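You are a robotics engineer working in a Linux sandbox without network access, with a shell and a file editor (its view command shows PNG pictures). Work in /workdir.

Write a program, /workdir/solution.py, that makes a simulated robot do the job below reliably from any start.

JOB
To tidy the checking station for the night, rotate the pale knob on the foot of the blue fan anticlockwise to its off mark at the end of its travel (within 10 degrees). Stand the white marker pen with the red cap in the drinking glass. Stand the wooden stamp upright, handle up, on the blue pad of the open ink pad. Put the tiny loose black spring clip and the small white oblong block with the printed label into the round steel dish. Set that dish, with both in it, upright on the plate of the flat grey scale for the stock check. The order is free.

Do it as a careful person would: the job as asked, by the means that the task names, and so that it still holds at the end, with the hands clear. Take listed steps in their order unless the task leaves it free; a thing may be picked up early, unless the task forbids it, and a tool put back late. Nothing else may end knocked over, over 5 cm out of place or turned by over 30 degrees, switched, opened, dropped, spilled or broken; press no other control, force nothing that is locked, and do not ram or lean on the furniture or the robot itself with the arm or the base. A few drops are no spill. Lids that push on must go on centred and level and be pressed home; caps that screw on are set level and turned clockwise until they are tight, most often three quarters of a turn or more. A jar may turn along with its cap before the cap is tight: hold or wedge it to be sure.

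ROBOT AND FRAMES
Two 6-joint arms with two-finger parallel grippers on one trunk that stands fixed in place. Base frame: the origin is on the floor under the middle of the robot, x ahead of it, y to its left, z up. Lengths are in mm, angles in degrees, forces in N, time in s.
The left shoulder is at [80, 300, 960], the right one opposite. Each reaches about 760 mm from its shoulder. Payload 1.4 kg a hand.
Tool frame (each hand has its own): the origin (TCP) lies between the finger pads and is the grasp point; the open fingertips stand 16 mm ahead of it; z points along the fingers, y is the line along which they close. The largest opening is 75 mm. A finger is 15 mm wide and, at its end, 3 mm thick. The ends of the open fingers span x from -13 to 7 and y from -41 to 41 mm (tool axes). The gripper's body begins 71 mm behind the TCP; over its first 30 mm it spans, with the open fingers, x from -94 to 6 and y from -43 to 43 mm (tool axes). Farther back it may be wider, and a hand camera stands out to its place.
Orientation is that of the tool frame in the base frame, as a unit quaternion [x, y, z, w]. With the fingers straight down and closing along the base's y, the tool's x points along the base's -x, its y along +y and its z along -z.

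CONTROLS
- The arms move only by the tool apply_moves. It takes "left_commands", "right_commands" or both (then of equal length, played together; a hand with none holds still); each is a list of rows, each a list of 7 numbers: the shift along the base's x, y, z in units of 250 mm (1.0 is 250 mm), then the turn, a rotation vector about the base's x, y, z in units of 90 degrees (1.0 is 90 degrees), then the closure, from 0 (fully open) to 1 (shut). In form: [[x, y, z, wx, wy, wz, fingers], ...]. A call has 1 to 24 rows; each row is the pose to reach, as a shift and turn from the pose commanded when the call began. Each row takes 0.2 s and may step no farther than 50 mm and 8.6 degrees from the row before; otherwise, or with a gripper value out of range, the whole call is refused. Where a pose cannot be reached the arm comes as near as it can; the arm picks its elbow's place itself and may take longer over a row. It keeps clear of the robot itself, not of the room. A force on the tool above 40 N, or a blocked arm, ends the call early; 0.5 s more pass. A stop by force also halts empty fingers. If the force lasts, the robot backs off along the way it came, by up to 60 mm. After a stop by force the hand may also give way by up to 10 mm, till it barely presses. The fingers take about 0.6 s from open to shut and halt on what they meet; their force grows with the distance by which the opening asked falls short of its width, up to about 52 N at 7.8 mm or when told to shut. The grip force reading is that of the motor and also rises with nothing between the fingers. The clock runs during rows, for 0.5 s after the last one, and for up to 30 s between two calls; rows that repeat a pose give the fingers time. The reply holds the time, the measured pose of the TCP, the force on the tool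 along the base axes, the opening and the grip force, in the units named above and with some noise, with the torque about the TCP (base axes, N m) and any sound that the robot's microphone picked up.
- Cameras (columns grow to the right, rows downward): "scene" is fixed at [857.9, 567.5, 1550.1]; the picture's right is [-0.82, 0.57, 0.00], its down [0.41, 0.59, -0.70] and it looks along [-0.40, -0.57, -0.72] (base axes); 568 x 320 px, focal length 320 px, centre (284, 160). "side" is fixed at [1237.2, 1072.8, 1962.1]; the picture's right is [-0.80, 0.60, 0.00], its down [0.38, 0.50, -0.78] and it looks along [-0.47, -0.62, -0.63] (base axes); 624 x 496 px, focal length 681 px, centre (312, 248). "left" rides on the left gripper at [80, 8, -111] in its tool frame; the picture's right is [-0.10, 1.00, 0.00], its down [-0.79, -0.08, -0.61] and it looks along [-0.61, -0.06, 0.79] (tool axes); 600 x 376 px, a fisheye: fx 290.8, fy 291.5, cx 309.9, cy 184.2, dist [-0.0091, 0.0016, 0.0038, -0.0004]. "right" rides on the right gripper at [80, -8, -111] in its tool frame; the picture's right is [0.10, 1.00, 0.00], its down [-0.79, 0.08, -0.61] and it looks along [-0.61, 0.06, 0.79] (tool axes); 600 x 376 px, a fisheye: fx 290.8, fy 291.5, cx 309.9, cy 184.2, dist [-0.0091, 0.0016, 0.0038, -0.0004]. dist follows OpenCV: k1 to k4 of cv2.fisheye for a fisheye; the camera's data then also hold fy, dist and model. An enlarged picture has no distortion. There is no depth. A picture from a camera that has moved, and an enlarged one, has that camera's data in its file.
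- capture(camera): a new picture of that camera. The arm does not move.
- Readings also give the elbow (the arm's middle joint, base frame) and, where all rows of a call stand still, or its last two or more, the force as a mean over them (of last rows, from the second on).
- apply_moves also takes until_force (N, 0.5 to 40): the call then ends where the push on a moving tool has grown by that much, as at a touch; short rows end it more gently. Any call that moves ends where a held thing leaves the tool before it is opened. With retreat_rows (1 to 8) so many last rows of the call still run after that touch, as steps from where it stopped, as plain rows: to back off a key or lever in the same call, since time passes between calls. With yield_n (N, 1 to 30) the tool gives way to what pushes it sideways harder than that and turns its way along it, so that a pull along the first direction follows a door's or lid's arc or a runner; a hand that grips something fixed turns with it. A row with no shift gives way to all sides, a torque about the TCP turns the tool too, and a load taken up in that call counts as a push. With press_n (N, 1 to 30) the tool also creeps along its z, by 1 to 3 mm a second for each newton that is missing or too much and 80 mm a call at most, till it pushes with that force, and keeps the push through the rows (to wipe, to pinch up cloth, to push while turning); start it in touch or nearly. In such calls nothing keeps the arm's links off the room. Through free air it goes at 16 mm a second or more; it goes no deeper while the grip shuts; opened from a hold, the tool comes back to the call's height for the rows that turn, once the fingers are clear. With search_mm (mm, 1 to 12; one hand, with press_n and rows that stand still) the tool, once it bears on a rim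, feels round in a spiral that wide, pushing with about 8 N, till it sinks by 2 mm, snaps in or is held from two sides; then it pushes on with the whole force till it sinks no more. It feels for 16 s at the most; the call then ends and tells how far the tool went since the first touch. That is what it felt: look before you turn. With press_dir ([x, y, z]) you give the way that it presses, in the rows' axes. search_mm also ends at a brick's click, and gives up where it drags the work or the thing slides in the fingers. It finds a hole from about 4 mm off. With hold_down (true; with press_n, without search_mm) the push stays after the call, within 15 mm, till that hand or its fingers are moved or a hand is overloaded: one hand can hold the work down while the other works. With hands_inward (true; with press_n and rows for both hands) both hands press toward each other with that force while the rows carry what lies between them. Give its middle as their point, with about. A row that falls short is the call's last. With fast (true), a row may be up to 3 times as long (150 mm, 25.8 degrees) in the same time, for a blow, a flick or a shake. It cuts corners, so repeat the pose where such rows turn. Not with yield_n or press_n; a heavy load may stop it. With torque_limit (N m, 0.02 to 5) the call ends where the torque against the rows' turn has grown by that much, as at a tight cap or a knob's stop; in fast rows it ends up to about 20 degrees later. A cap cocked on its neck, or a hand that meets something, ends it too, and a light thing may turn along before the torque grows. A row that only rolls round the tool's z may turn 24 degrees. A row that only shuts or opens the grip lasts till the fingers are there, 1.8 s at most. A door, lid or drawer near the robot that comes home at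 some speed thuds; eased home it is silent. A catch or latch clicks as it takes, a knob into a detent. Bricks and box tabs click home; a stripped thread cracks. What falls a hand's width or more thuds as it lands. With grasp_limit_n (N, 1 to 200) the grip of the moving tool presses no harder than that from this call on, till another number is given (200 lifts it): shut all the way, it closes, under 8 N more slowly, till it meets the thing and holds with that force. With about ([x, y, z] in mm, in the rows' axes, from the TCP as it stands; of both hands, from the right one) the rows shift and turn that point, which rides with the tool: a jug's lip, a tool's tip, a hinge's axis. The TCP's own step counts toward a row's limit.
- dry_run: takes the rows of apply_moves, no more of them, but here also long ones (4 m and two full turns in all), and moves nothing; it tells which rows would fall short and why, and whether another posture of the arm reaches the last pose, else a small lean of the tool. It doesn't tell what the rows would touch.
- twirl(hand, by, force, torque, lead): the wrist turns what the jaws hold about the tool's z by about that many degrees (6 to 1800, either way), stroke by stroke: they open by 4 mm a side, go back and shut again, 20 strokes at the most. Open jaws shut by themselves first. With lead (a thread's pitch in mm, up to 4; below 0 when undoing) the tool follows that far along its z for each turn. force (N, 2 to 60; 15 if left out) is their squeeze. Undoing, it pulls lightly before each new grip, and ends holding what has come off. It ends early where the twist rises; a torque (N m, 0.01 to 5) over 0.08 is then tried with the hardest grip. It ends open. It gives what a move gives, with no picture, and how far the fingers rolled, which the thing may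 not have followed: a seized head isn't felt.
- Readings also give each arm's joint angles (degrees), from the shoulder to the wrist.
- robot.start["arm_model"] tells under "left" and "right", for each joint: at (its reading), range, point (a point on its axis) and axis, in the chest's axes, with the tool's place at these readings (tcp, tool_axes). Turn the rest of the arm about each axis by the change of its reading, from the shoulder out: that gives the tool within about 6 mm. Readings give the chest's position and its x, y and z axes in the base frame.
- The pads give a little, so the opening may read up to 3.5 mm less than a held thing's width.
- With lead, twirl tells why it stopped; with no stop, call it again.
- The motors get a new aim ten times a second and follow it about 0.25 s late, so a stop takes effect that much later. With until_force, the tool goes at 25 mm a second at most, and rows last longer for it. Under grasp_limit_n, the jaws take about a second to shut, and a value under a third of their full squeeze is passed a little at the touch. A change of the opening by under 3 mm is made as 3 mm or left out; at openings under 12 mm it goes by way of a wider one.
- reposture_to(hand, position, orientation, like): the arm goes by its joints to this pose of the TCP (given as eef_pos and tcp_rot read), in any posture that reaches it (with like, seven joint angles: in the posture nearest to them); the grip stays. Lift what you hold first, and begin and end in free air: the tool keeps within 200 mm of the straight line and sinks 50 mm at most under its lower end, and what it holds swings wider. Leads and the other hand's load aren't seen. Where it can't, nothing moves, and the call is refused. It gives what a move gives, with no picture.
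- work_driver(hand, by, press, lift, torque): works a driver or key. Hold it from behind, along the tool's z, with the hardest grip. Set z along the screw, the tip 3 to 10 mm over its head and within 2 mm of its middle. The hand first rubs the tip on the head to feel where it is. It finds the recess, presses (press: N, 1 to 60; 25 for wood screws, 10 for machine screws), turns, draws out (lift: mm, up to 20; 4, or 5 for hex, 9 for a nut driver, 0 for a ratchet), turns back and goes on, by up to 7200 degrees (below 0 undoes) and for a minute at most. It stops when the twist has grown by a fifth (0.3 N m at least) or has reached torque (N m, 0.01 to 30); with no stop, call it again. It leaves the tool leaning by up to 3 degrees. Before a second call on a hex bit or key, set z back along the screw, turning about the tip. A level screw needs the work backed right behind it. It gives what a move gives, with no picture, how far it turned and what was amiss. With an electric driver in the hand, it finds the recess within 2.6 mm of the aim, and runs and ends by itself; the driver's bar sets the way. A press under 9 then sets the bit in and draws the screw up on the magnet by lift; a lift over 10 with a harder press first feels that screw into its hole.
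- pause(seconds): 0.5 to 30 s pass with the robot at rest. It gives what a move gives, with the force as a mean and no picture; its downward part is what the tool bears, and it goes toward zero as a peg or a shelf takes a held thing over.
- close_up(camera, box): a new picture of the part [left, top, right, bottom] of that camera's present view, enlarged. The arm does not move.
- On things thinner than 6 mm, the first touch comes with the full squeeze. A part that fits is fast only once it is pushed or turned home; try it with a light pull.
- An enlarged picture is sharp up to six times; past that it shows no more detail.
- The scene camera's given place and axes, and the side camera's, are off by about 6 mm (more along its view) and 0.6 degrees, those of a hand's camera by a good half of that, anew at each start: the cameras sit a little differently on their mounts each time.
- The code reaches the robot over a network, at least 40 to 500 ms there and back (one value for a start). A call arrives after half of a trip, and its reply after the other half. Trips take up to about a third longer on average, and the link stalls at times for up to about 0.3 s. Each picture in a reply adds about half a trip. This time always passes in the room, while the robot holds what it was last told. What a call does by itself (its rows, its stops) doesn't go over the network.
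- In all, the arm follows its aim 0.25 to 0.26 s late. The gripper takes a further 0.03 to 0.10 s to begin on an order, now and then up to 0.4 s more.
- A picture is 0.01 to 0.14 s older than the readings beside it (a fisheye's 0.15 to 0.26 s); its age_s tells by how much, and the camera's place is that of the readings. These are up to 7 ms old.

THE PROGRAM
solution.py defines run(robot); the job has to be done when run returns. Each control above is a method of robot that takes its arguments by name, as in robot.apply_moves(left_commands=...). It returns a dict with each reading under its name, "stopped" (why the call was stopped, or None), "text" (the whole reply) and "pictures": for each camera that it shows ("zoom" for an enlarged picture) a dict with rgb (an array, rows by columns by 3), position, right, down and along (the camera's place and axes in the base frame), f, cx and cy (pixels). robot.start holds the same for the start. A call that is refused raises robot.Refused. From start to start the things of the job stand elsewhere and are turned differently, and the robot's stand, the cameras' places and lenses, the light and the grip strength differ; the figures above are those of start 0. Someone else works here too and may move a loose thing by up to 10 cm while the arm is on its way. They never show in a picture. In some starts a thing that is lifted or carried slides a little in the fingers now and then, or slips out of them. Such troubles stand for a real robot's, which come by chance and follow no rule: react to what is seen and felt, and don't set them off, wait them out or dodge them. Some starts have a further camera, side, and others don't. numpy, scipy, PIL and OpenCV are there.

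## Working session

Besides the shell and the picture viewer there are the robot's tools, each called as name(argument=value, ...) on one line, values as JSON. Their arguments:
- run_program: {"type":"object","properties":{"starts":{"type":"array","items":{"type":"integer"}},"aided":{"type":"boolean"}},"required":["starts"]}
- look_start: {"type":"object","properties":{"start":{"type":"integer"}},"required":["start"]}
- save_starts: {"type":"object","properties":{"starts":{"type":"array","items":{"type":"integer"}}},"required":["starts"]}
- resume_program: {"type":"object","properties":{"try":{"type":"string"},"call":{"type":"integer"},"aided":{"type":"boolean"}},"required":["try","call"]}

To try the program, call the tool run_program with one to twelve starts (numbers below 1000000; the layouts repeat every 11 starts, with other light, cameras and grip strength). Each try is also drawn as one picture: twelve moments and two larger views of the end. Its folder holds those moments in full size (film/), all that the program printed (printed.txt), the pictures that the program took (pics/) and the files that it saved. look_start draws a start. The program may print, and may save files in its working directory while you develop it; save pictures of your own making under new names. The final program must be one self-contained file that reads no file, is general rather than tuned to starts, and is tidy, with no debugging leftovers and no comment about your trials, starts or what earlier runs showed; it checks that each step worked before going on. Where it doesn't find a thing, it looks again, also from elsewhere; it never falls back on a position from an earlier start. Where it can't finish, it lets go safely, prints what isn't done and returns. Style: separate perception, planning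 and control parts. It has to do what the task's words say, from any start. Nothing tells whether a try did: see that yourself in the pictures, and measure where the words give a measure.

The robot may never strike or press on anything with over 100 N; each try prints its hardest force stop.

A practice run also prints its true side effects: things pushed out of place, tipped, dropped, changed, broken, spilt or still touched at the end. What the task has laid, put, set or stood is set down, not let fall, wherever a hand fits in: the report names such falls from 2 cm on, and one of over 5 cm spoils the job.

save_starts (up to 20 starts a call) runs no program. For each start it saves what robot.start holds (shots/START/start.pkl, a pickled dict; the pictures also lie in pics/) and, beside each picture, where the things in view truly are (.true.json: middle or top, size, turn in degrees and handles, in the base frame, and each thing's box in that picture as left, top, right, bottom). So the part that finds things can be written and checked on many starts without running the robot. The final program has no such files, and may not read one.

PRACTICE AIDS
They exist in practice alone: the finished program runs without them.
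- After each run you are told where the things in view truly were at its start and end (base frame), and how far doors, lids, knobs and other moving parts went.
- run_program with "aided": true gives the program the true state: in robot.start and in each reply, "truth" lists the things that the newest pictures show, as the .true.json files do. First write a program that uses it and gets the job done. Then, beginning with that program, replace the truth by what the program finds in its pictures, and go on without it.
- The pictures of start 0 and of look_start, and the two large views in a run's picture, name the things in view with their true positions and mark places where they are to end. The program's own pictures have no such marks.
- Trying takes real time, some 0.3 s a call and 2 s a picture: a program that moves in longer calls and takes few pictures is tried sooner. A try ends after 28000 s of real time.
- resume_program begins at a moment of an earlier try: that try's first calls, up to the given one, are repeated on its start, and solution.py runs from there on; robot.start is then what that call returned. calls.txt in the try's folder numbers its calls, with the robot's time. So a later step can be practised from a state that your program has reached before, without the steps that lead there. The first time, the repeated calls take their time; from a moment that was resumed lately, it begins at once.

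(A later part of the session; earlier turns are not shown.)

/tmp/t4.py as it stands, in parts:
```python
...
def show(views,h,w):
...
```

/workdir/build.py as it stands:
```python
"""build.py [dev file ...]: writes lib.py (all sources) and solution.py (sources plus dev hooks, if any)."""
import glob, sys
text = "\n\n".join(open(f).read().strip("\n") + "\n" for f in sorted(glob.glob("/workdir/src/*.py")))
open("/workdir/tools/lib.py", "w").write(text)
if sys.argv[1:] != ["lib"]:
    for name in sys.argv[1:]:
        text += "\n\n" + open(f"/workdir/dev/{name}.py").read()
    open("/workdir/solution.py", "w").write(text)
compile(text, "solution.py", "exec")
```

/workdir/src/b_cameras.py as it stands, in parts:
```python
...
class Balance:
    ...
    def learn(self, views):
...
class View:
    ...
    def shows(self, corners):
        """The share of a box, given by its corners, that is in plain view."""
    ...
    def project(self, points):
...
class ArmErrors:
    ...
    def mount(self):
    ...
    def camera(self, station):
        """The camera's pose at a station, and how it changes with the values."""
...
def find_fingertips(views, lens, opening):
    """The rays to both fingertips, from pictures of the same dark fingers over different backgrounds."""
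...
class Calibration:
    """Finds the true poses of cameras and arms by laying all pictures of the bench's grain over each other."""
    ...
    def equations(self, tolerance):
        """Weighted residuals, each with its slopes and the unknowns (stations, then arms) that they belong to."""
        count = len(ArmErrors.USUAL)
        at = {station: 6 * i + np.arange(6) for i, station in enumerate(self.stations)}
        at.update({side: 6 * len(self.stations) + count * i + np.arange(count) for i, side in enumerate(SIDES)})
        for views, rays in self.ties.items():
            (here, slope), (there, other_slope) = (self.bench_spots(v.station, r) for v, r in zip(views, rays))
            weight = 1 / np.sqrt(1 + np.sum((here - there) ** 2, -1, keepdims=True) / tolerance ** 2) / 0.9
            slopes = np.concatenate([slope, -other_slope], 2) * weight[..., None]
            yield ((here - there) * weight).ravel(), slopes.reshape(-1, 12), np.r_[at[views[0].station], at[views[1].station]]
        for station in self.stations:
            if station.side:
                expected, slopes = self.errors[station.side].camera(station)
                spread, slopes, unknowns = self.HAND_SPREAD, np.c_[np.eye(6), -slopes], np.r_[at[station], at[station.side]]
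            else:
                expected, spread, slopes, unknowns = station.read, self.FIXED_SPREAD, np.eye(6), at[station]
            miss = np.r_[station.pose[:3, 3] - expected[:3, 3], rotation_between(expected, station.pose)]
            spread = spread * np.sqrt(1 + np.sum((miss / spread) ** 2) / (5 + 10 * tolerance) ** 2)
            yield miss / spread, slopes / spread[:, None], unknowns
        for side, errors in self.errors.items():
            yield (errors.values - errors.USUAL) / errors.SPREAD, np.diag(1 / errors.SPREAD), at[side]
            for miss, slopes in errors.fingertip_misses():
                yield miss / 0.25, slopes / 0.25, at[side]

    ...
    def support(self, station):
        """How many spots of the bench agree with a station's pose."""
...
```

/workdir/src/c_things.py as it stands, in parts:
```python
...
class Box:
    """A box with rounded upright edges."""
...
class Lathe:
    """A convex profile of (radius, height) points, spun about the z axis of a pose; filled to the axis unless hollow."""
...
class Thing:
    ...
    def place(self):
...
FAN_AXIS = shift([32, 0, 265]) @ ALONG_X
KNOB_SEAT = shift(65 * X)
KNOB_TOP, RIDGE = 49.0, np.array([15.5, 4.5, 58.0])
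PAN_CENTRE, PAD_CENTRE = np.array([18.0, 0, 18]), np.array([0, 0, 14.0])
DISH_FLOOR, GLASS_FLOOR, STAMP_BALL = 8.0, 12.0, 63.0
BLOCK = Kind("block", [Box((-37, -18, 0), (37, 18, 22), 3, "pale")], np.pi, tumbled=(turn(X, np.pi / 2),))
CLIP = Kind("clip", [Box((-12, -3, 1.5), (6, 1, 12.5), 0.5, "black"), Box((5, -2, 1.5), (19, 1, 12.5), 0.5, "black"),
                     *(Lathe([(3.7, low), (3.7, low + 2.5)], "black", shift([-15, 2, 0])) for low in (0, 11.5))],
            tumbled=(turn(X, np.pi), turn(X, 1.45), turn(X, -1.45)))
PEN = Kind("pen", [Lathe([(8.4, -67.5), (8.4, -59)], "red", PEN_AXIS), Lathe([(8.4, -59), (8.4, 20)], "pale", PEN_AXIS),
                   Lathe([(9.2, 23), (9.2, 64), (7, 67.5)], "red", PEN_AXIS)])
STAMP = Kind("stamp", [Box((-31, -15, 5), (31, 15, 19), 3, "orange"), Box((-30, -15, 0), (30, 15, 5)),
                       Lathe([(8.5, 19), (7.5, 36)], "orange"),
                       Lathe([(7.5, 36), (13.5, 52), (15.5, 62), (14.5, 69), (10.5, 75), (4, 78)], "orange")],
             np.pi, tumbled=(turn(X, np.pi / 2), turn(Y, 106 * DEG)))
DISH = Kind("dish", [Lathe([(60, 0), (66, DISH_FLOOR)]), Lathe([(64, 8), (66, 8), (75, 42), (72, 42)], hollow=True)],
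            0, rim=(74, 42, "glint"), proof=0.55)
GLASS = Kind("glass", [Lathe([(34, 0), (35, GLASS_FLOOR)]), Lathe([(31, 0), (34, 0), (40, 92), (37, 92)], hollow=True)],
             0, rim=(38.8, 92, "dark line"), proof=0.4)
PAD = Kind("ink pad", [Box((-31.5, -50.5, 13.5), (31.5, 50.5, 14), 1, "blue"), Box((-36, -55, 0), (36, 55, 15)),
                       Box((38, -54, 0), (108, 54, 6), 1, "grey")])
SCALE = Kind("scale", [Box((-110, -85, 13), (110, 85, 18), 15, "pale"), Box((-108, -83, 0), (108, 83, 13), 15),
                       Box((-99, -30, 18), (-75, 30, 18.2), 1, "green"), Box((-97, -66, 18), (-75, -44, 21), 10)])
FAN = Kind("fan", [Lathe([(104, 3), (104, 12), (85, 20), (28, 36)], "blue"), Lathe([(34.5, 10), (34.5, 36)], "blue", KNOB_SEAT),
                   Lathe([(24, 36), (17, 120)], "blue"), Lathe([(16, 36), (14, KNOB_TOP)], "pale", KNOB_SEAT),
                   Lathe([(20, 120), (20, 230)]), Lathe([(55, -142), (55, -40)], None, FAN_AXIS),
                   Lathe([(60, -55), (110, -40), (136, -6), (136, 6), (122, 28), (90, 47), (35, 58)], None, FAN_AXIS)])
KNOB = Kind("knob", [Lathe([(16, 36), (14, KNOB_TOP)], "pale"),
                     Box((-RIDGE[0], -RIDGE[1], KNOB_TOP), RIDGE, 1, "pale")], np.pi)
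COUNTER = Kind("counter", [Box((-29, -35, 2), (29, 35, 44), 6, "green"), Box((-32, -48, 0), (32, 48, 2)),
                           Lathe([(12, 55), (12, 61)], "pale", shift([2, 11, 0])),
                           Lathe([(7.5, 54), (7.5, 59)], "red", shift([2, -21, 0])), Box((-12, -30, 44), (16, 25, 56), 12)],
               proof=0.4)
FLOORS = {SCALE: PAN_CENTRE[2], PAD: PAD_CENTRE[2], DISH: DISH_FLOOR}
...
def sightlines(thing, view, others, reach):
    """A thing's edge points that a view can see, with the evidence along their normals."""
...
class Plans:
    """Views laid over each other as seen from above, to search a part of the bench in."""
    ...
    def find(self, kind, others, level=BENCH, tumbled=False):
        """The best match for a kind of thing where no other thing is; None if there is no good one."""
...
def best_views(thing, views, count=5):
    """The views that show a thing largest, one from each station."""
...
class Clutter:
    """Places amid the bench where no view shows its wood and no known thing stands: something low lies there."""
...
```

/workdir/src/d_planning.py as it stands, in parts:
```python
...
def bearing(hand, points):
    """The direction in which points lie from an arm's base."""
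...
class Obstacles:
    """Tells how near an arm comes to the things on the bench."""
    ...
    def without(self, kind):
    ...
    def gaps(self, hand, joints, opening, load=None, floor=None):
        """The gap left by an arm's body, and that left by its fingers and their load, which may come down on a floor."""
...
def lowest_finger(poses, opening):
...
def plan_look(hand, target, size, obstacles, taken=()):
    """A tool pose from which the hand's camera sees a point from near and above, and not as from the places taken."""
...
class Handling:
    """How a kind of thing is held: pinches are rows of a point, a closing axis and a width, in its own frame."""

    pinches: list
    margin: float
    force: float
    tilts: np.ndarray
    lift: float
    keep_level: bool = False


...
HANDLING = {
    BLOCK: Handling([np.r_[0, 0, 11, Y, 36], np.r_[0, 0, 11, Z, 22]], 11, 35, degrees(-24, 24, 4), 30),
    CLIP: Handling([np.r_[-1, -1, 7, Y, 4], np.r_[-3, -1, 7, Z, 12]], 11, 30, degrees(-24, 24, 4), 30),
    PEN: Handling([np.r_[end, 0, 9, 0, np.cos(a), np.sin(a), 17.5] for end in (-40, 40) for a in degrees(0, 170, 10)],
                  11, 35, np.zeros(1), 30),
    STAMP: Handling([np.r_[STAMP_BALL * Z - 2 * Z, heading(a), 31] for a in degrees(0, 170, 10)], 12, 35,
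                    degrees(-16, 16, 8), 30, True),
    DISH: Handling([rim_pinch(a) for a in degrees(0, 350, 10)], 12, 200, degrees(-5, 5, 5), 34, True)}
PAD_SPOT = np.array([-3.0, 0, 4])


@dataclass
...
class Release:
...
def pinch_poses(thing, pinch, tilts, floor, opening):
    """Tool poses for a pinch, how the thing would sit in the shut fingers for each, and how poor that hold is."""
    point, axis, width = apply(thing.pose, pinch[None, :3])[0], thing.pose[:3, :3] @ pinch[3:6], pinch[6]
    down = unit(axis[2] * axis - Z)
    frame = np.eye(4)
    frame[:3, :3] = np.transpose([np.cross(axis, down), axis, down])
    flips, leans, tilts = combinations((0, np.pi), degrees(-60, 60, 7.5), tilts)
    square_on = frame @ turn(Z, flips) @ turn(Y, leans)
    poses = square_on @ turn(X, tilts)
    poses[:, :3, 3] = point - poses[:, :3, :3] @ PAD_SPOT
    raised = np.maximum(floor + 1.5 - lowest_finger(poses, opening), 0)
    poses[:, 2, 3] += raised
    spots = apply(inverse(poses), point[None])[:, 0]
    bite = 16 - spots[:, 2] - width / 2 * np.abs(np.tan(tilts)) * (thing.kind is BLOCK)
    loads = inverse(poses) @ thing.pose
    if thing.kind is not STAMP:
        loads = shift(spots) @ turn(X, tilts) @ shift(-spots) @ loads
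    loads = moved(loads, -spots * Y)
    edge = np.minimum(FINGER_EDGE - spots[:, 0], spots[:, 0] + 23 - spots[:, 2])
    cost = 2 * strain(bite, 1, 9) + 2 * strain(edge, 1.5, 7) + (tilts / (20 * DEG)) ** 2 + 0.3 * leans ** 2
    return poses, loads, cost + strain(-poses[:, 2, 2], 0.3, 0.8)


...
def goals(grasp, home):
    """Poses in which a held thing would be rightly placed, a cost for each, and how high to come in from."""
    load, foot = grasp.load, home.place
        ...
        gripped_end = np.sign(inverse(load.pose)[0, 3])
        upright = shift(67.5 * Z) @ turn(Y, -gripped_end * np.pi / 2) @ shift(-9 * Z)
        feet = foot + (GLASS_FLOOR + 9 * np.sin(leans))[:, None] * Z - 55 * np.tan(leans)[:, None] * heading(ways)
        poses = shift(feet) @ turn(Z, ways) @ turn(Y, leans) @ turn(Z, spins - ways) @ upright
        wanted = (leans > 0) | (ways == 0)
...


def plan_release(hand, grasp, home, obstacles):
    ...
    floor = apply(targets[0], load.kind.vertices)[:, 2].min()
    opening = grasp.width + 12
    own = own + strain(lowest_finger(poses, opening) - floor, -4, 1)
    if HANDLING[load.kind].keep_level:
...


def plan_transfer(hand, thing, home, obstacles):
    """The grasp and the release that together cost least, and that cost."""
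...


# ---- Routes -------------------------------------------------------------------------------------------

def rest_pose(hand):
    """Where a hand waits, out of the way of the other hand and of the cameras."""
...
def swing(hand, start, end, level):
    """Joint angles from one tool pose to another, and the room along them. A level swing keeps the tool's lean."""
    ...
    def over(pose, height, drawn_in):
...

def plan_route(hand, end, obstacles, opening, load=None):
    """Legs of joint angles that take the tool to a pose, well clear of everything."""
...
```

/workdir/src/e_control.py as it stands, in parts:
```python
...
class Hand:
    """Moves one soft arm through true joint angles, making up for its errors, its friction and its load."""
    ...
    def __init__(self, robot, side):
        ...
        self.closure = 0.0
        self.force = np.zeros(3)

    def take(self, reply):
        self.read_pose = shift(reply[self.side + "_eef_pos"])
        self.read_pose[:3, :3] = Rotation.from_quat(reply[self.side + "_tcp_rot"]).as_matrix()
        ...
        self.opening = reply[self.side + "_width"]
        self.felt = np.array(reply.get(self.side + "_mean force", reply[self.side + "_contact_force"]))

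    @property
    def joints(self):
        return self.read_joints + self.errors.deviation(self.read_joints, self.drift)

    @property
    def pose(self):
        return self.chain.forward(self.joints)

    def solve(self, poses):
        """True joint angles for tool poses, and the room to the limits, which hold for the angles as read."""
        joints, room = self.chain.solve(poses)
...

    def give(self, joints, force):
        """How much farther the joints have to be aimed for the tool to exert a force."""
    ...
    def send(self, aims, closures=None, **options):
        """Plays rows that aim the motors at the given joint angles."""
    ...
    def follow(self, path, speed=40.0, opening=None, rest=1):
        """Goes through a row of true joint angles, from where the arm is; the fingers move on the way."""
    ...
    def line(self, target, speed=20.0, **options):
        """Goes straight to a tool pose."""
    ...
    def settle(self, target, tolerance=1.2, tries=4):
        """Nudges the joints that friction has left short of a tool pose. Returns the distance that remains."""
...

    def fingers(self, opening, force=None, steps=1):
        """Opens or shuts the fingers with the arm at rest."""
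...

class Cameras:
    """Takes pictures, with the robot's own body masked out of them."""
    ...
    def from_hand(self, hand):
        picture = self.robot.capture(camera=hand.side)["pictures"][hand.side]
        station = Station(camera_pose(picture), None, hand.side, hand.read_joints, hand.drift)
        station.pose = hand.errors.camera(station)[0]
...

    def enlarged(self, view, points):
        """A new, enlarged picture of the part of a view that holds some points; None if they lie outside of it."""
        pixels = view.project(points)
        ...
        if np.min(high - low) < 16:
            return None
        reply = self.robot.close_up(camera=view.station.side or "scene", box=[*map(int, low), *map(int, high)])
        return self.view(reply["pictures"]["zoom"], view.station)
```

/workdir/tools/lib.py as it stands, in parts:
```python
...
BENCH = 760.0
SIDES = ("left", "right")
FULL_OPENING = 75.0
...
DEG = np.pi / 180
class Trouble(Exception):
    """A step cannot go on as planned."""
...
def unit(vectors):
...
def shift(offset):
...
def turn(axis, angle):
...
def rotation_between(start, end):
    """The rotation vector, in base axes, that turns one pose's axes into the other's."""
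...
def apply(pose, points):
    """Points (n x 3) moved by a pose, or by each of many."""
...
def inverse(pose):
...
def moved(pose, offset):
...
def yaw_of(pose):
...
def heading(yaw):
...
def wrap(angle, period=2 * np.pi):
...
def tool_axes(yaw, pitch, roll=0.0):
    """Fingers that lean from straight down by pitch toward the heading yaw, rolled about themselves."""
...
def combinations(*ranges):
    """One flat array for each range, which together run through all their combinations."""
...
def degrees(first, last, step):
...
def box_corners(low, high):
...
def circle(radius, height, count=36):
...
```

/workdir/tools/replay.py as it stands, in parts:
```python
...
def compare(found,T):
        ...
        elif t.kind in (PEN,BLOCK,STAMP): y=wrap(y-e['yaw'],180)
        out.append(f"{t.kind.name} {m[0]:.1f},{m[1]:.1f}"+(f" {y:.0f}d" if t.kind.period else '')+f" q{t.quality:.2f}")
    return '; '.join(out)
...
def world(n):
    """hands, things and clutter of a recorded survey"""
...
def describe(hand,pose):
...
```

View /workdir/v/a.png

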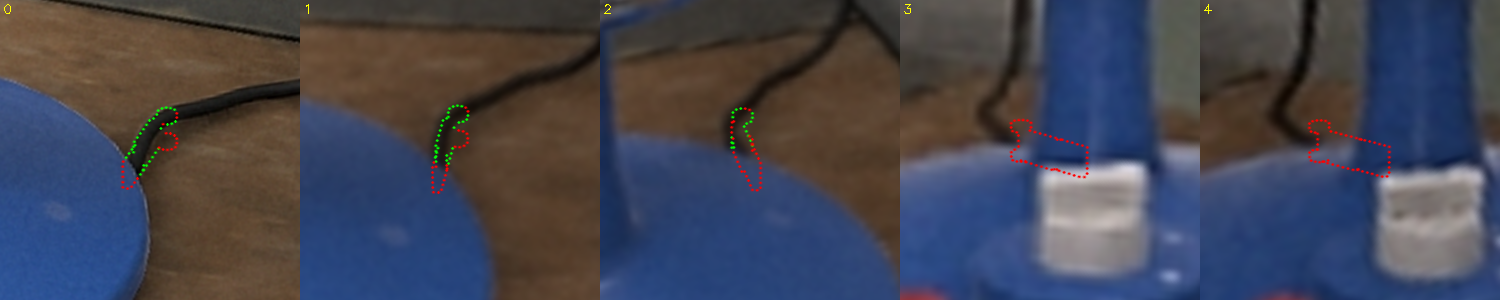

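```bash
cd /workdir && python - <<'E'
p='src/c_things.py'; s=open(p).read()
s=s.replace('''                   Lathe([(20, 120), (20, 230)]), Lathe([(55, -142), (55, -40)], None, FAN_AXIS),
''','''                   Lathe([(20, 120), (20, 230)]), Lathe([(55, -142), (55, -40)], None, FAN_AXIS),
                   Box((-220, -70, 0), (-95, 70, 15)),
''')
s+='''

class Workplace:
    """Keeps track of the things on the bench."""

    KINDS = (FAN, SCALE, DISH, PAD, COUNTER, GLASS, BLOCK, PEN, STAMP, CLIP)
    LOW, HIGH = np.array([290, -540]), np.array([840, 560])

    def __init__(self):
        self.things = {}
        self.clutter = None

    def others(self, kind):
        return [thing for thing in self.things.values() if thing.kind is not kind]

    def survey(self, views):
        """Looks all over the bench for the things that are not known yet."""
        plans = Plans(views, self.LOW, self.HIGH)
        for kind in self.KINDS:
            if kind not in self.things:
                self.search(kind, plans)
        self.clutter = Clutter(views, self.things.values())

    def search(self, kind, plans):
        """Looks for a thing on the bench and on other things, standing as usual or fallen over."""
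        others = self.others(kind)
        levels = [BENCH] + [thing.place[2] + FLOORS[thing.kind] for thing in others if thing.kind in FLOORS and kind.radius < 80]
        found = []
        for tumbled, level in itertools.product((False, True), levels):
            if all(thing.quality < kind.proof + 0.1 for thing in found):
                found += filter(None, [plans.find(kind, others, level, tumbled)])
        if found:
            self.things[kind] = max(found, key=lambda thing: thing.quality)
        return bool(found)

    def search_near(self, kind, views, reach=170):
        spot = self.things[kind].middle[:2]
        return self.search(kind, Plans(views, np.maximum(spot - reach, self.LOW), np.minimum(spot + reach, self.HIGH)))

    def confirm(self, kind, views, hiding=()):
        """Whether new views show a thing about where it was. If they do, its pose is brought up to date."""
        thing = fit(self.things[kind], views, [*self.others(kind), *hiding], (10, 5, 3, 2))
        if thing.quality > kind.proof:
            self.things[kind] = thing
        return thing.quality > kind.proof

    def confirm_pen_in_glass(self, views):
        foot, others = self.things[GLASS].place + (GLASS_FLOOR + 4) * Z, self.others(PEN)
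        ends, leans, ways = combinations((-1, 1), degrees(0, 32, 16), degrees(0, 330, 30))
        poses = shift(foot - 36 * np.tan(leans)[:, None] * heading(ways)) @ turn(Z, ways) @ turn(Y, leans) @ pen_on_end(ends)
        guesses = sorted((fit(Thing(PEN, pose), views, others, (12,), np.eye(6)[[0, 1, 3, 4]]) for pose in poses),
                         key=lambda thing: -thing.quality)
        pen = max((fit(guess, views, others, (8, 4, 2), np.eye(6)) for guess in guesses[:4]), key=lambda thing: thing.quality)
        if pen.quality > PEN.proof:
            self.things[PEN] = pen
        return pen.quality > PEN.proof

    def read_knob(self, views):
        """The knob, and how far its ridge stands clockwise of the off mark, which lies toward the fan's stem."""
        fan = self.things[FAN]
        knob = max((fit(Thing(KNOB, fan.pose @ KNOB_SEAT @ turn(Z, angle)), views, (), (5, 3, 2, 1.5))
                    for angle in degrees(0, 160, 20)), key=lambda thing: thing.quality)
        if knob.quality < KNOB.proof:
            raise Trouble("the fan's knob cannot be made out")
        return knob, wrap(yaw_of(fan.pose) - yaw_of(knob.pose) - 70 * DEG, np.pi) + 70 * DEG

    def is_placed(self, kind, home):
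        """Whether a thing, as last seen, is where it belongs."""
        thing, home = self.things[kind], self.things[home]
        lowest = apply(inverse(home.pose) @ thing.pose, kind.vertices)
        lowest, middle = lowest[lowest[:, 2].argmin()], apply(inverse(home.pose), thing.middle[None])[0]
        if kind is PEN:
            return np.hypot(*lowest[:2]) < 40 and abs(thing.pose[2, 0]) > 0.7
        if kind is STAMP:
            return thing.tilt < 10 * DEG and np.all(np.abs(middle[:2]) < (14, 22)) and lowest[2] > 7
        if kind is DISH:
            return np.all(np.abs(middle - PAN_CENTRE)[:2] < 18) and lowest[2] > 9
        return np.hypot(*middle[:2]) < 62 and middle[2] < 42


def pen_on_end(upper_end):
    """The pen's pose when it stands at the origin with its cap up (1) or down (-1)."""
    return shift(67.5 * Z) @ turn(Y, -upper_end * np.pi / 2) @ shift(-9 * Z)


def fit_load(load, tool, views):
    """A held thing, in the tool's frame, where views from that hand show it. It may have slid between the pads."""
    x, y, z = tool[:3, :3].T
    freedom = np.array([np.r_[x, 0, 0, 0], np.r_[z, 0, 0, 0], np.r_[0, 0, 0, y], np.r_[y / 3, 0, 0, 0],
                        np.r_[0, 0, 0, x / 2], np.r_[0, 0, 0, z / 2]])
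    seen = fit(Thing(load.kind, tool @ load.pose), views, (), (14, 8, 4, 2), freedom)
    return Thing(load.kind, inverse(tool) @ seen.pose, seen.quality)
'''
open(p,'w').write(s)

p='src/d_planning.py'; s=open(p).read()
s=s.replace('''        upright = shift(67.5 * Z) @ turn(Y, -gripped_end * np.pi / 2) @ shift(-9 * Z)
''','').replace("turn(Z, spins - ways) @ upright","turn(Z, spins - ways) @ pen_on_end(gripped_end)")
s=s.replace("degrees(-60, 60, 7.5)","degrees(-60, 60, 5)")
s=s.replace("    opening = grasp.width + 12\n","    opening = grasp.width + RELEASE_PLAY\n").replace("PAD_SPOT = np.array([-3.0, 0, 4])\n","PAD_SPOT = np.array([-3.0, 0, 4])\nRELEASE_PLAY = 16.0\n")
s=s.replace('''    lift: float
''','''    weight: float
''').replace("degrees(-24, 24, 4), 30),\n    CLIP","degrees(-24, 24, 4), 0.5),\n    CLIP").replace("degrees(-24, 24, 4), 30),\n    PEN","degrees(-24, 24, 4), 0),\n    PEN")
s=s.replace("np.zeros(1), 30)","np.zeros(1), 0.2)").replace("degrees(-16, 16, 8), 30, True","degrees(-16, 16, 8), 0.4, True").replace("degrees(-5, 5, 5), 34, True","degrees(-5, 5, 5), 1.5, True")
s=s.replace('''# ---- Routes -----''','''# ---- The knob -----------------------------------------------------------------------------------------

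@dataclass
class Stroke:
    """Shut fingertips push the knob's ridge round by its near end. Angles are the way that this end points."""

    axis: np.ndarray
    start: float
    end: float
    axes: np.ndarray

    TIP = np.array([1.5, 0, 13.0])
    SPOT = np.array([11.0, -RIDGE[1] - 3, 0])

    def pose(self, angle, gap=0.0):
        """The tool's pose when it touches the ridge at some angle, or stays behind it by a gap."""
        tip = self.axis + apply(turn(Z, angle), (self.SPOT - gap * Y)[None])[..., 0, :] - self.axes[..., :3, :3] @ self.TIP
        tip[..., 2] = self.axis[2] + KNOB_TOP + 2 - lowest_finger(self.axes, 0.0)
        return shift(tip) @ self.axes

    def angle(self, pose):
        """The angle that the ridge must have come to, with the tool at a pose."""
        tip = apply(pose, self.TIP[None])[0] - self.axis
        angle = np.arctan2(tip[1], tip[0]) + np.arcsin(min(-self.SPOT[1] / np.hypot(*tip[:2]), 1))
        return self.end + wrap(angle - self.end)

    def standby(self):
        return moved(self.pose(self.start, 6), 14 * Z - 30 * self.axes[..., :3, 2] * (1, 1, 0))


def plan_stroke(hand, knob, setting, obstacles):
    """The best way for a hand to push the knob anticlockwise by its setting, and its cost."""
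    ahead = bearing(hand, knob.place)
    start = ahead - np.pi / 2 - setting / 2
    start += wrap(yaw_of(knob.pose) - start, np.pi)
    yaws, pitches, rolls = combinations(degrees(-35, 35, 5), degrees(30, 72, 3), degrees(-45, 45, 15))
    all_ways = Stroke(knob.place, start, start + setting, tool_axes(ahead + yaws, pitches, rolls))
    poses = np.stack([all_ways.standby(), *(all_ways.pose(start + share * (setting + 15 * DEG)) for share in (0, 0.5, 1))], 1)
    askew = wrap(ahead + yaws - start - setting / 2 - np.pi / 2)
    costs = obstacles.cost(hand, poses, 0.0, None, knob.place[2] + RIDGE[2]) + askew ** 2 + rolls ** 2 + 0.5 * pitches
    return Stroke(knob.place, start, start + setting, all_ways.axes[costs.argmin()]), costs.min()


# ---- Routes -----''')
open(p,'w').write(s)

p='src/b_cameras.py'; s=open(p).read()
s=s.replace('''        for station in self.stations:
            if station.side:
                expected, slopes = self.errors[station.side].camera(station)
                spread, slopes, unknowns = self.HAND_SPREAD, np.c_[np.eye(6), -slopes], np.r_[at[station], at[station.side]]
''','''        latest = {station.side: station for station in self.stations}
        for station in self.stations:
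            if station.side:
                expected, slopes = self.errors[station.side].camera(station)
                spread = self.HAND_SPREAD * (0.3 if station is latest[station.side] else 1)
                slopes, unknowns = np.c_[np.eye(6), -slopes], np.r_[at[station], at[station.side]]
''')
open(p,'w').write(s)

p='src/e_control.py'; s=open(p).read()
s=s.replace('''        self.force = np.zeros(3)

''','''        self.force = np.zeros(3)
        self.grasp = None

''')
s=s.replace('''        self.felt = np.array(reply.get(self.side + "_mean force", reply[self.side + "_contact_force"]))
''','')
s=s.replace('''    def solve(self, poses):
        """True''','''    @property
    def load(self):
        return self.grasp.load if self.grasp else None

    def solve(self, poses):
        """True''')
s=s.replace('''    def fingers(self''','''    def wait(self):
        self.take(self.robot.pause(seconds=0.5))

    def fingers(self''')
s=s.replace('''        picture = self.robot.capture(camera=hand.side)["pictures"][hand.side]
''','''        for _ in range(3):
            picture = self.robot.capture(camera=hand.side)["pictures"][hand.side]
            if np.linalg.norm(picture["position"] - (hand.read_pose @ hand.lens)[:3, 3]) < 0.7:
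                break
            hand.wait()
''')
s=s.replace('''    def enlarged(self''','''    def from_above(self, points):
        """An enlarged picture from the scene camera, as a list that is empty if the points are out of its view."""
        return self.enlarged(self.overview, points)

    def enlarged(self''')
s=s.replace('''    def from_above(self, points):
        """An enlarged picture from the scene camera, as a list that is empty if the points are out of its view."""
        return self.enlarged(self.overview, points)

''','')
s=s.replace('''holds some points; None if they lie outside of it."""''','''holds some points, in a list that is empty if none does."""''')
s=s.replace('''            return None
        reply = self.robot.close_up''','''            return []
        reply = self.robot.close_up''').replace('''return self.view(reply["pictures"]["zoom"], view.station)''','''return [self.view(reply["pictures"]["zoom"], view.station)]''')
open(p,'w').write(s)
E
cat > src/f_job.py <<'E'
# ======================================================================================================
# The job
# ======================================================================================================

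HOMES = {DISH: SCALE, BLOCK: DISH, CLIP: DISH, STAMP: PAD, PEN: GLASS}
SURVEY = ((400, 300, 930, 0, -4, 0), (470, 380, 980, 0, 12, 50), (480, 240, 1000, -10, 30, 0),
          (450, 130, 970, 10, 12, -60), (400, 100, 960, -60, 20, 0))
SECOND_SURVEY = ((330, 360, 960, 20, 0, 30), (540, 330, 990, 0, 35, -30), (520, 120, 990, -25, 25, 30), (340, 170, 950, -30, 0, 0))


def around(point, size):
    return box_corners(point - size, point + size)


class Job:
    def __init__(self, robot):
        self.robot = robot
        self.hands = {side: Hand(robot, side) for side in SIDES}
        self.cameras = Cameras(robot, self.hands)
        self.calibration = Calibration({side: hand.errors for side, hand in self.hands.items()})
        self.workplace = Workplace()
        self.things = self.workplace.things
        self.done = set()

    # ---- Moving about ---------------------------------------------------------------------------------

    def obstacles(self, hand):
        return Obstacles(self.workplace.others(hand.load and hand.load.kind), self.workplace.clutter)

    def go(self, hand, pose, opening=None):
        """Takes a hand to a pose, once the other one is out of the way."""
        for other in self.hands.values():
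            if other is not hand:
                self.park(other)
        self.travel(hand, pose, opening)

    def travel(self, hand, pose, opening=None):
        legs = plan_route(hand, pose, self.obstacles(hand), max(hand.opening, opening or 0), hand.load)
        for leg in legs:
            hand.follow(leg, 25 if hand.load else 42, opening, rest=int(leg is legs[-1]))

    def park(self, hand):
        if np.linalg.norm((hand.pose - rest_pose(hand))[:3, 3]) > 30:
            self.travel(hand, rest_pose(hand))

    # ---- Looking --------------------------------------------------------------------------------------

    def tour(self, stops):
        """Pictures of the whole bench: from both hands, high over it, and from the scene camera."""
        views = []
        for hand in self.hands.values():
            self.fly(hand, rest_pose(hand))
        for hand, outward in zip(self.hands.values(), (1, -1)):
            for x, y, z, yaw, pitch, roll in stops:
                self.fly(hand, shift([x, outward * y, z]) @ tool_axes(outward * yaw * DEG, pitch * DEG, outward * roll * DEG))
                views.append(self.cameras.from_hand(hand))
            self.fly(hand, rest_pose(hand))
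        for x, y in itertools.product((400, 640), (-330, -90, 150, 390)):
            views += self.cameras.enlarged(self.cameras.overview, around(np.array([x, y, BENCH + 20]), np.array([130, 130, 20])))
        return views

    def fly(self, hand, pose):
        if np.linalg.norm((hand.pose - pose)[:3, 3]) < 30:
            return
        if self.workplace.clutter:
            self.travel(hand, pose, FULL_OPENING)
        else:
            hand.follow(swing(hand, hand.pose, pose, False)[0], 45)

    def survey(self):
        """Learns the errors of arms and cameras, and finds the things."""
        views = self.tour(SURVEY)
        for side, hand in self.hands.items():
            hand.errors.sightings = find_fingertips([view for view in views if view.station.side == side], hand.lens, hand.opening)
        self.calibration.add(views, (40, 12, 4))
        for side, balance in self.cameras.balances.items():
            balance.learn([view for view in views if view.station.side == side])
        self.workplace.survey(views)
        if len(self.things) < len(Workplace.KINDS):
            self.survey_again(views)

    def survey_again(self, earlier=()):
        views = self.tour(SECOND_SURVEY)
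        self.calibration.add(views, (12, 4))
        self.workplace.survey([*earlier, *views])

    def glance(self, hand, *things):
        """New pictures from a hand where it is: a whole one, and an enlarged one of each thing."""
        view = self.cameras.from_hand(hand)
        self.calibration.add([view], (6, 3))
        return sum((self.cameras.enlarged(view, around(thing.middle, thing.kind.radius + 12)) for thing in things), [view])

    def look_at(self, hand, thing, taken=()):
        pose, _ = plan_look(hand, thing.middle, min(thing.kind.radius, 110), self.obstacles(hand).without(thing.kind), taken)
        if pose is None:
            raise Trouble(f"there is no place to look at the {thing.kind.name} from")
        self.go(hand, pose, FULL_OPENING)
        return self.glance(hand, thing)

    def nearest_hand(self, thing):
        return min(self.hands.values(), key=lambda hand: np.linalg.norm(thing.middle - hand.chain.points[0]))

    def locate(self, hand, kind):
        """Finds out where a thing is now: where it was, near there, or anywhere on the bench."""
        views = []
        for attempt in range(2):
            views += self.look_at(hand, self.things[kind], [view.place for view in views])
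            if self.recognise(kind, views):
                return
        views += self.cameras.enlarged(self.cameras.overview, around(self.things[kind].middle, np.array([150, 150, 40])))
        if not self.workplace.search_near(kind, views):
            del self.things[kind]
        raise Trouble(f"the {kind.name} is not where it was")

    def recognise(self, kind, views):
        if kind is PEN and self.workplace.is_placed(PEN, GLASS):
            return self.workplace.confirm_pen_in_glass(sharpest(self.things[kind], views))
        return self.workplace.confirm(kind, sharpest(self.things[kind], views))

    def require(self, *kinds):
        if any(kind not in self.things for kind in kinds):
            self.survey_again()
        for kind in kinds:
            if kind not in self.things:
                raise Trouble(f"the {kind.name} is nowhere to be seen")

    # ---- The knob -------------------------------------------------------------------------------------

    def read_knob(self, hand):
        seat = Thing(KNOB, self.things[FAN].pose @ KNOB_SEAT)
        views = self.look_at(hand, seat)
        views += self.look_at(hand, seat, [views[0].place])
        return self.workplace.read_knob(sharpest(seat, views))

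    def switch_off_fan(self):
        self.require(FAN)
        hand = self.nearest_hand(self.things[FAN])
        for pushes in range(5):
            knob, setting = self.read_knob(hand)
            if abs(setting) < 6 * DEG:
                return
            stroke, cost = plan_stroke(hand, knob, setting, self.obstacles(hand))
            if cost == np.inf:
                raise Trouble("the fan's knob is out of reach")
            self.go(hand, stroke.standby(), 0.0)
            knob, setting = self.workplace.read_knob(sharpest(knob, knob.views + self.glance(hand, knob)))
            stroke.axis = knob.place
            push_round(hand, stroke)
        raise Trouble("the fan's knob does not come to its off mark")

    # ---- Moving things --------------------------------------------------------------------------------

    def plan(self, kind, hands):
        plans = [(*plan_transfer(hand, self.things[kind], self.things[HOMES[kind]], self.obstacles(hand)), hand) for hand in hands]
        grasp, _, _, hand = min(plans, key=lambda plan: plan[2])
        if grasp is None:
            raise Trouble(f"there is no way to bring the {kind.name} to the {HOMES[kind].name}")
        return hand, grasp

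    def bring_home(self, kind):
        self.require(kind, HOMES[kind])
        if self.workplace.is_placed(kind, HOMES[kind]):
            hand = self.nearest_hand(self.things[kind])
        else:
            hand, _ = self.plan(kind, self.hands.values())
            self.locate(hand, HOMES[kind])
            self.locate(hand, kind)
            self.pick_up(hand, self.plan(kind, [hand])[1])
            self.deliver(hand)
        self.locate(hand, kind)
        if not self.workplace.is_placed(kind, HOMES[kind]):
            raise Trouble(f"the {kind.name} is not in its place")

    def pick_up(self, hand, grasp):
        kind = grasp.load.kind
        handling, before = HANDLING[kind], self.things[kind]
        self.go(hand, moved(grasp.pose, grasp.approach), grasp.opening)
        views = sharpest(before, self.glance(hand, before))
        if not self.workplace.confirm(kind, views):
            raise Trouble(f"the {kind.name} is no longer where it was")
        grasp.pose = self.things[kind].pose @ inverse(before.pose) @ grasp.pose
        near = moved(grasp.pose, 0.35 * grasp.approach)
        hand.line(near, 15)
        hand.settle(near, 1.5)
        hand.line(grasp.pose, 8)
        if hand.settle(grasp.pose) > 5:
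            raise Trouble(f"the fingers do not get round the {kind.name}")
        grasp.load.pose = shift(((inverse(hand.pose) @ grasp.pose)[:3, 3]) * (1, 0, 1)) @ grasp.load.pose
        hand.fingers(0.0, handling.force)
        if abs(hand.opening - grasp.width + 1.5) > 6:
            raise Trouble(f"the fingers missed the {kind.name}")
        hand.grasp, hand.force = grasp, handling.weight * Z
        lifted = moved(grasp.pose, 30 * Z + 0.4 * grasp.approach * (1, 1, 0))
        hand.line(lifted, 10)
        hand.settle(lifted, 3)
        self.check_load(hand)

    def check_load(self, hand):
        """Looks at what a hand holds, and notes how it sits in the fingers. Returns the pictures."""
        load = hand.load
        held = Thing(load.kind, hand.pose @ load.pose)
        views = self.glance(hand, held)
        tool = views[0].station.pose @ inverse(hand.errors.mount())
        seen = fit_load(load, tool, sharpest(held, views))
        if seen.quality > 0.45:
            hand.grasp.load = seen
        return views

    def deliver(self, hand):
        kind = hand.load.kind
        home = HOMES[kind]
        release = self.plan_release(hand)
        for _ in range(3):
            self.go(hand, moved(release.pose, release.approach))
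            views = self.check_load(hand)
            views += self.cameras.enlarged(self.cameras.overview, around(self.things[home].middle, np.array([130, 130, 40])))
            held = Thing(kind, hand.pose @ hand.load.pose)
            self.workplace.confirm(home, sharpest(self.things[home], views), [held])
            earlier, release = release, self.plan_release(hand)
            if np.linalg.norm((release.pose - earlier.pose)[:3] * (100, 100, 100, 1)) < 40:
                break
        self.set_down(hand, release)

    def plan_release(self, hand):
        release = plan_release(hand, hand.grasp, self.things[HOMES[hand.load.kind]], self.obstacles(hand))
        if release is None:
            raise Trouble(f"there is no way to set the {hand.load.kind.name} down")
        return release

    def set_down(self, hand, release):
        above, grasp = moved(release.pose, release.approach), hand.grasp
        hand.line(above, 15)
        hand.settle(above, 2)
        hand.line(moved(release.pose, 6 * Z), 12, rest=0)
        hand.settle(moved(release.pose, 6 * Z), 2)
        hand.force = np.zeros(3)
        hand.line(moved(release.pose, -2.5 * Z), 4)
        self.things[grasp.load.kind] = Thing(grasp.load.kind, release.pose @ grasp.load.pose)
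        hand.grasp = None
        hand.fingers(grasp.width + RELEASE_PLAY, steps=3)
        hand.line(moved(release.pose, 45 * unit(Z - 0.5 * release.pose[:3, 2])), 10)

    def let_go(self, hand):
        """After trouble: puts back what a hand still holds, and draws the hand clear."""
        hand.wait()
        if hand.grasp and hand.opening > hand.grasp.width - 5:
            back = Release(hand.grasp.pose, 25 * Z, 0.0)
            self.travel(hand, moved(back.pose, back.approach))
            self.set_down(hand, back)
        hand.grasp, hand.force = None, np.zeros(3)

    # ---- The whole ------------------------------------------------------------------------------------

    def work(self, steps=(KNOB, *HOMES)):
        self.survey()
        troubles = {}
        for _ in range(4):
            for kind in steps:
                for attempt in range(2):
                    if kind not in self.done:
                        try:
                            self.switch_off_fan() if kind is KNOB else self.bring_home(kind)
                            self.done.add(kind)
                        except Trouble as trouble:
                            troubles[kind] = trouble
                            print(kind.name, trouble)
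                            for hand in self.hands.values():
                                self.let_go(hand)
        for hand in self.hands.values():
            self.park(hand)


def sharpest(thing, views):
    return best_views(thing, views)


def run(robot):
    Job(robot).work()
E
cat >> src/e_control.py <<'E'


def push_round(hand, stroke, most=9.0):
    """Pushes the knob's ridge along its arc, harder as long as it stays put, until it is at its stop."""
    start = stroke.pose(stroke.start, 5)
    hand.line(moved(start, 5 * Z), 8)
    hand.settle(moved(start, 5 * Z))
    hand.line(start, 4)
    hand.settle(start)
    angle, force, stalls, trim = stroke.start - 10 * DEG, 0.0, 0, 0.0
    for _ in range(40):
        aim = moved(stroke.pose(min(angle + 16 * DEG, stroke.end + 25 * DEG)), trim * Z)
        hand.force = force * heading(angle + np.pi / 2)
        hand.nudge(aim)
        reached = stroke.angle(hand.pose)
        trim += np.clip(0.5 * (stroke.pose(angle) - hand.pose)[2, 3], -1, 1)
        stalls = stalls + 1 if reached < angle + 4 * DEG else 0
        force = force + 0.7 if stalls else 0.8 * force
        angle = max(angle, reached)
        off_course = np.linalg.norm((stroke.pose(reached) - hand.pose)[:3, 3]) > 8
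        if off_course or force > most or angle > stroke.end + 20 * DEG or (angle > stroke.end - 12 * DEG and stalls > 3):
            break
    hand.force = np.zeros(3)
    hand.line(moved(hand.pose, 16 * Z - 14 * hand.pose[:3, 2] * (1, 1, 0)), 6)
E
python - <<'E'
p='/workdir/src/e_control.py'; s=open(p).read()
s=s.replace('''    def wait(self):''','''    def nudge(self, target):
        """One short step toward a tool pose, with each joint's friction made up for as far as it has a way to go."""
        goal = self.solve(target)[0]
        short = goal - self.joints
        lead = self.FRICTION * np.clip(short / (0.15 * DEG), -0.8, 0.8)
        self.send(np.tile(self.read_joints + short + lead + self.give(goal, self.force), (2, 1)))

    def wait(self):''')
open(p,'w').write(s)
E
cat > dev/trace.py <<'E'
import pickle, time, traceback, inspect
np.set_printoptions(precision=1, suppress=True, linewidth=200)
LOG = open("log.txt", "w")
STATE = {"t": 0, "n": 0, "truth": {}}
def log(*a): print(f"[{STATE['n']} {STATE['t']:.0f}s]", *a, file=LOG, flush=True)
class Recorder:
    def __init__(self, robot):
        self.robot, self.start, self.Refused, self.calls = robot, robot.start, robot.Refused, []
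    def __getattr__(self, name):
        def call(**k):
            r = getattr(self.robot, name)(**k)
            STATE["n"] += 1; STATE["t"] = r.get("time_s", STATE["t"]); STATE["reply"] = r
            for t in r.get("truth") or []: STATE["truth"][t["name"] + (" top" if "top" in t else "")] = t
            extra = [l for l in r["text"].split("\n") if any(w in l.lower() for w in ("sound", "heard", "click", "thud", "short", "stopped"))]
            if r.get("stopped") or extra: log("  REPLY", name, r.get("stopped"), extra)
            return r
        return call
def wrap_method(cls, name, show):
    old = getattr(cls, name) if inspect.isclass(cls) else cls[name]
    def new(*a, **k):
        t0 = time.process_time()
        try:
            r = old(*a, **k)
        except Trouble as e:
            log("  TROUBLE in", name, e); raise
        text = show(r, *a, **k)
        if text: log(name, text, f"cpu {time.process_time() - t0:.1f}" if time.process_time() - t0 > 3 else "")
        return r
    setattr(cls, name, new) if inspect.isclass(cls) else cls.__setitem__(name, new)
def brief(t): return f"{t.kind.name} {t.place} yaw {np.degrees(yaw_of(t.pose)):.0f} tilt {np.degrees(t.tilt):.0f} q{t.quality:.2f}"
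def tool(hand, pose):
    j, room = hand.solve(pose)
    return f"{hand.side[0]} {pose[:3, 3]} p{np.degrees(np.arccos(-pose[2, 2])):.0f} j5 {np.degrees(j[4]) - 90:.0f} j6 {np.degrees(j[5]):.0f} r{np.degrees(room):.0f}"
FITS = []
_fit = fit
def fit(thing, views, others=(), *a, **k):
    r = _fit(thing, views, others, *a, **k); STATE["fit"] = (thing, r, others); return r
def snap(label, thing, others=()):
    ims = []
    for v in thing.views[:3]:
        c = thing.middle; ray = unit(c - v.place); r = unit(np.cross(ray, Z)); d = np.cross(ray, r); half = thing.kind.radius * 1.2 + 12
        g = np.linspace(-half, half, 300); P = c + g[None, :, None] * r + g[:, None, None] * d
        im = cv2.remap(np.ascontiguousarray(v.rgb[..., ::-1]), v.project(P).astype(np.float32), None, cv2.INTER_CUBIC)
        if v.shows(apply(thing.pose, thing.kind.corners)):
            P, N, off, ev, share, pixel = sightlines(thing, v, others, 2.0)
            q = P - v.place; q = q * (np.linalg.norm(c - v.place) / (q @ ray))[:, None] + v.place - c
            good = ev[:, np.abs(off) < 1.2 + pixel / 2].max(1) > .5 if len(P) else []
            for p, ok in zip(np.c_[q @ r, q @ d] / half * 149.5 + 149.5, good):
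                cv2.circle(im, tuple(int(x) for x in np.clip(p, -999, 9999) * 16), 12, (0, 255, 0) if ok else (0, 0, 255), -1, cv2.LINE_AA, 4)
        cv2.putText(im, f"{STATE['n']} {label} {thing.quality:.2f}", (2, 296), 0, 0.45, (0, 255, 255), 1)
        cv2.imwrite(f"fit_{STATE['n']:03d}_{label}_{len(ims)}.jpg", im); ims.append(im)
def last_fit(label):
    a, b, others = STATE["fit"]; snap(label + "_" + b.kind.name.replace(" ", ""), b, others)
    return f"{brief(b)} moved {b.middle - a.middle} {np.degrees(np.linalg.norm(rotation_between(a.pose, b.pose))):.1f}d views {len(b.views)}"
G = globals()
wrap_method(Workplace, "survey", lambda r, w, v: "; ".join(f"{t.kind.name} {t.place[:2].round()} {t.quality:.2f}" for t in w.things.values()))
wrap_method(Workplace, "confirm", lambda r, w, k, *a: f"{r} " + last_fit("confirm"))
wrap_method(Workplace, "confirm_pen_in_glass", lambda r, w, *a: f"{r} " + (snap("penglass", w.things[PEN], w.others(PEN)) or brief(w.things[PEN])))
wrap_method(Workplace, "search_near", lambda r, w, k, *a: f"{r} " + (snap("search", w.things[k], w.others(k)) or brief(w.things[k])))
wrap_method(Workplace, "read_knob", lambda r, w, v: (snap("knob", r[0]) or "") + f"{brief(r[0])} setting {np.degrees(r[1]):.1f} true {STATE['truth'].get('desk fan speed dial', {}).get('now')}")
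wrap_method(G, "fit_load", lambda r, load, t, v: last_fit("load") + f" in tool {r.middle - load.middle} {np.degrees(rotation_between(load.pose, r.pose))}")
wrap_method(G, "plan_stroke", lambda r, h, *a: f"cost {r[1]:.1f} start {np.degrees(r[0].start):.0f} yaw {np.degrees(np.arctan2(r[0].axes[1, 2], r[0].axes[0, 2])):.0f} " + tool(h, r[0].pose(r[0].start)))
wrap_method(G, "plan_transfer", lambda r, h, t, *a: f"{t.kind.name} " + (f"{r[0].cost:.1f}+{r[1].cost:.1f} {tool(h, r[0].pose)} -> {tool(h, r[1].pose)}" if r[0] else h.side + " none"))
wrap_method(G, "plan_route", lambda r, h, e, *a: f"{len(r)} legs to {tool(h, e)}")
wrap_method(Hand, "settle", lambda r, h, t, *a: f"{(h.pose - t)[:3, 3]}")
wrap_method(Hand, "line", lambda r, h, t, *a, **k: f"{t[:3, 3]} miss {(h.pose - t)[:3, 3]}")
wrap_method(Hand, "fingers", lambda r, h, o, *a, **k: f"asked {o:.0f} got {h.opening} force {STATE['reply'][h.side + '_grasp_force']}")
wrap_method(Stroke, "angle", lambda r, s, p: f"left {np.degrees(s.end - r):.0f} off {(p - s.pose(r))[:3, 3]} F {np.linalg.norm(JOB.hands['right'].force):.1f} felt {STATE['reply']['right_contact_force']}")
_add = Calibration.add
def add(c, views, searches):
    before = views[0].station.pose.copy(); _add(c, views, searches); s = views[0].station
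    if s.side: log("calib", (s.pose - before)[:3, 3], "support", c.support(s), "model", (c.errors[s.side].camera(s)[0] - s.pose)[:3, 3])
Calibration.add = add
STEPS = (KNOB, *HOMES)
def run(robot):
    global JOB
    JOB = Job(Recorder(robot))
    try:
        JOB.work(STEPS)
    except Exception:
        log(traceback.format_exc()); print("CRASH", traceback.format_exc()[-300:])
    log("end", [k.name for k in JOB.done])
E
echo 'STEPS = (KNOB,)' > dev/knob.py; python build.py trace knob; cat > /tmp/p3.py <<'E'
import sys; sys.path.insert(0,'/workdir/tools')
from replay import *
for n in sys.argv[1:]:
    hands,T,cl=world(n); h=hands['right']; ob=Obstacles(T.values(),cl); t0=time.time()
    knob=Thing(KNOB,T[FAN].pose@KNOB_SEAT@turn(Z,-80*DEG))
    s,c=plan_stroke(h,knob,80*DEG,ob)
    p,c1=plan_look(h,knob.middle,knob.kind.radius,ob); e=(p@h.lens)[:3,3]; p2,c2=plan_look(h,knob.middle,knob.kind.radius,ob,[e]); e2=(p2@h.lens)[:3,3]
    legs=plan_route(h,p,ob,75)
    print(n,f"{c:.1f}",describe(h,s.pose(s.start)),np.degrees([s.start,np.arctan2(s.axes[1,2],s.axes[0,2])]).round(),np.round(ob.gaps(h,h.solve(s.pose(s.end))[0],0,None,818)),'look',f"{c1:.1f}",(e-knob.middle).round(),(e2-knob.middle).round(),len(legs),round(time.time()-t0,1))
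E
rm /tmp/world105.pkl; python /tmp/p3.py 100 101 102 103 104 105 106 107 108 109 110
```

```text
100 1.6 p66 j5 31 j6 -29 r17 [-137.  -11.] [20. 21.] look 3.6 [-151.  -54.  122.] [-180.   98.  109.] 2 1.6
101 1.2 p69 j5 26 j6 -34 r23 [-134.   -9.] [25. 21.] look 3.5 [-137.  -40.  108.] [-174.  109.  109.] 2 1.6
102 1.2 p69 j5 38 j6 -27 r27 [-137.  -15.] [25. 21.] look 3.5 [-134.  -49.  108.] [-185.   -0.  140.] 3 2.0
103 1.8 p66 j5 25 j6 -32 r14 [-135.   -6.] [19. 21.] look 3.6 [-175.  -61.  140.] [-180.   99.  109.] 2 0.9
104 2.2 p66 j5 20 j6 -36 r14 [-134.    1.] [17. 21.] look 3.7 [-173.  -67.  140.] [-173.  -67.  140.] 2 0.8
105 1.3 p69 j5 28 j6 -33 r35 [-137.  -19.] [23. 21.] look 3.5 [-159.  -18.  122.] [-153.  137.  109.] 1 2.4
106 1.3 p69 j5 43 j6 -23 r18 [-134.  -15.] [26. 21.] look 3.5 [-129.  -61.  108.] [-129.  -61.  108.] 2 1.9
107 1.3 p69 j5 38 j6 -27 r27 [-136.  -15.] [24. 21.] look 3.4 [-134.  -50.  108.] [-185.   -2.  140.] 3 2.1
108 1.8 p66 j5 25 j6 -32 r14 [-134.   -4.] [19. 21.] look 3.7 [-173.  -67.  140.] [-183.   93.  109.] 2 0.9
109 1.2 p69 j5 43 j6 -23 r19 [-137.  -16.] [26. 21.] look 3.6 [-146.  -67.  122.] [-146.  -67.  122.] 2 1.7
110 2.4 p66 j5 25 j6 -32 r11 [-136.   -3.] [18. 21.] look 3.7 [-171.  -71.  140.] [-171.  -71.  140.] 2 0.7
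```

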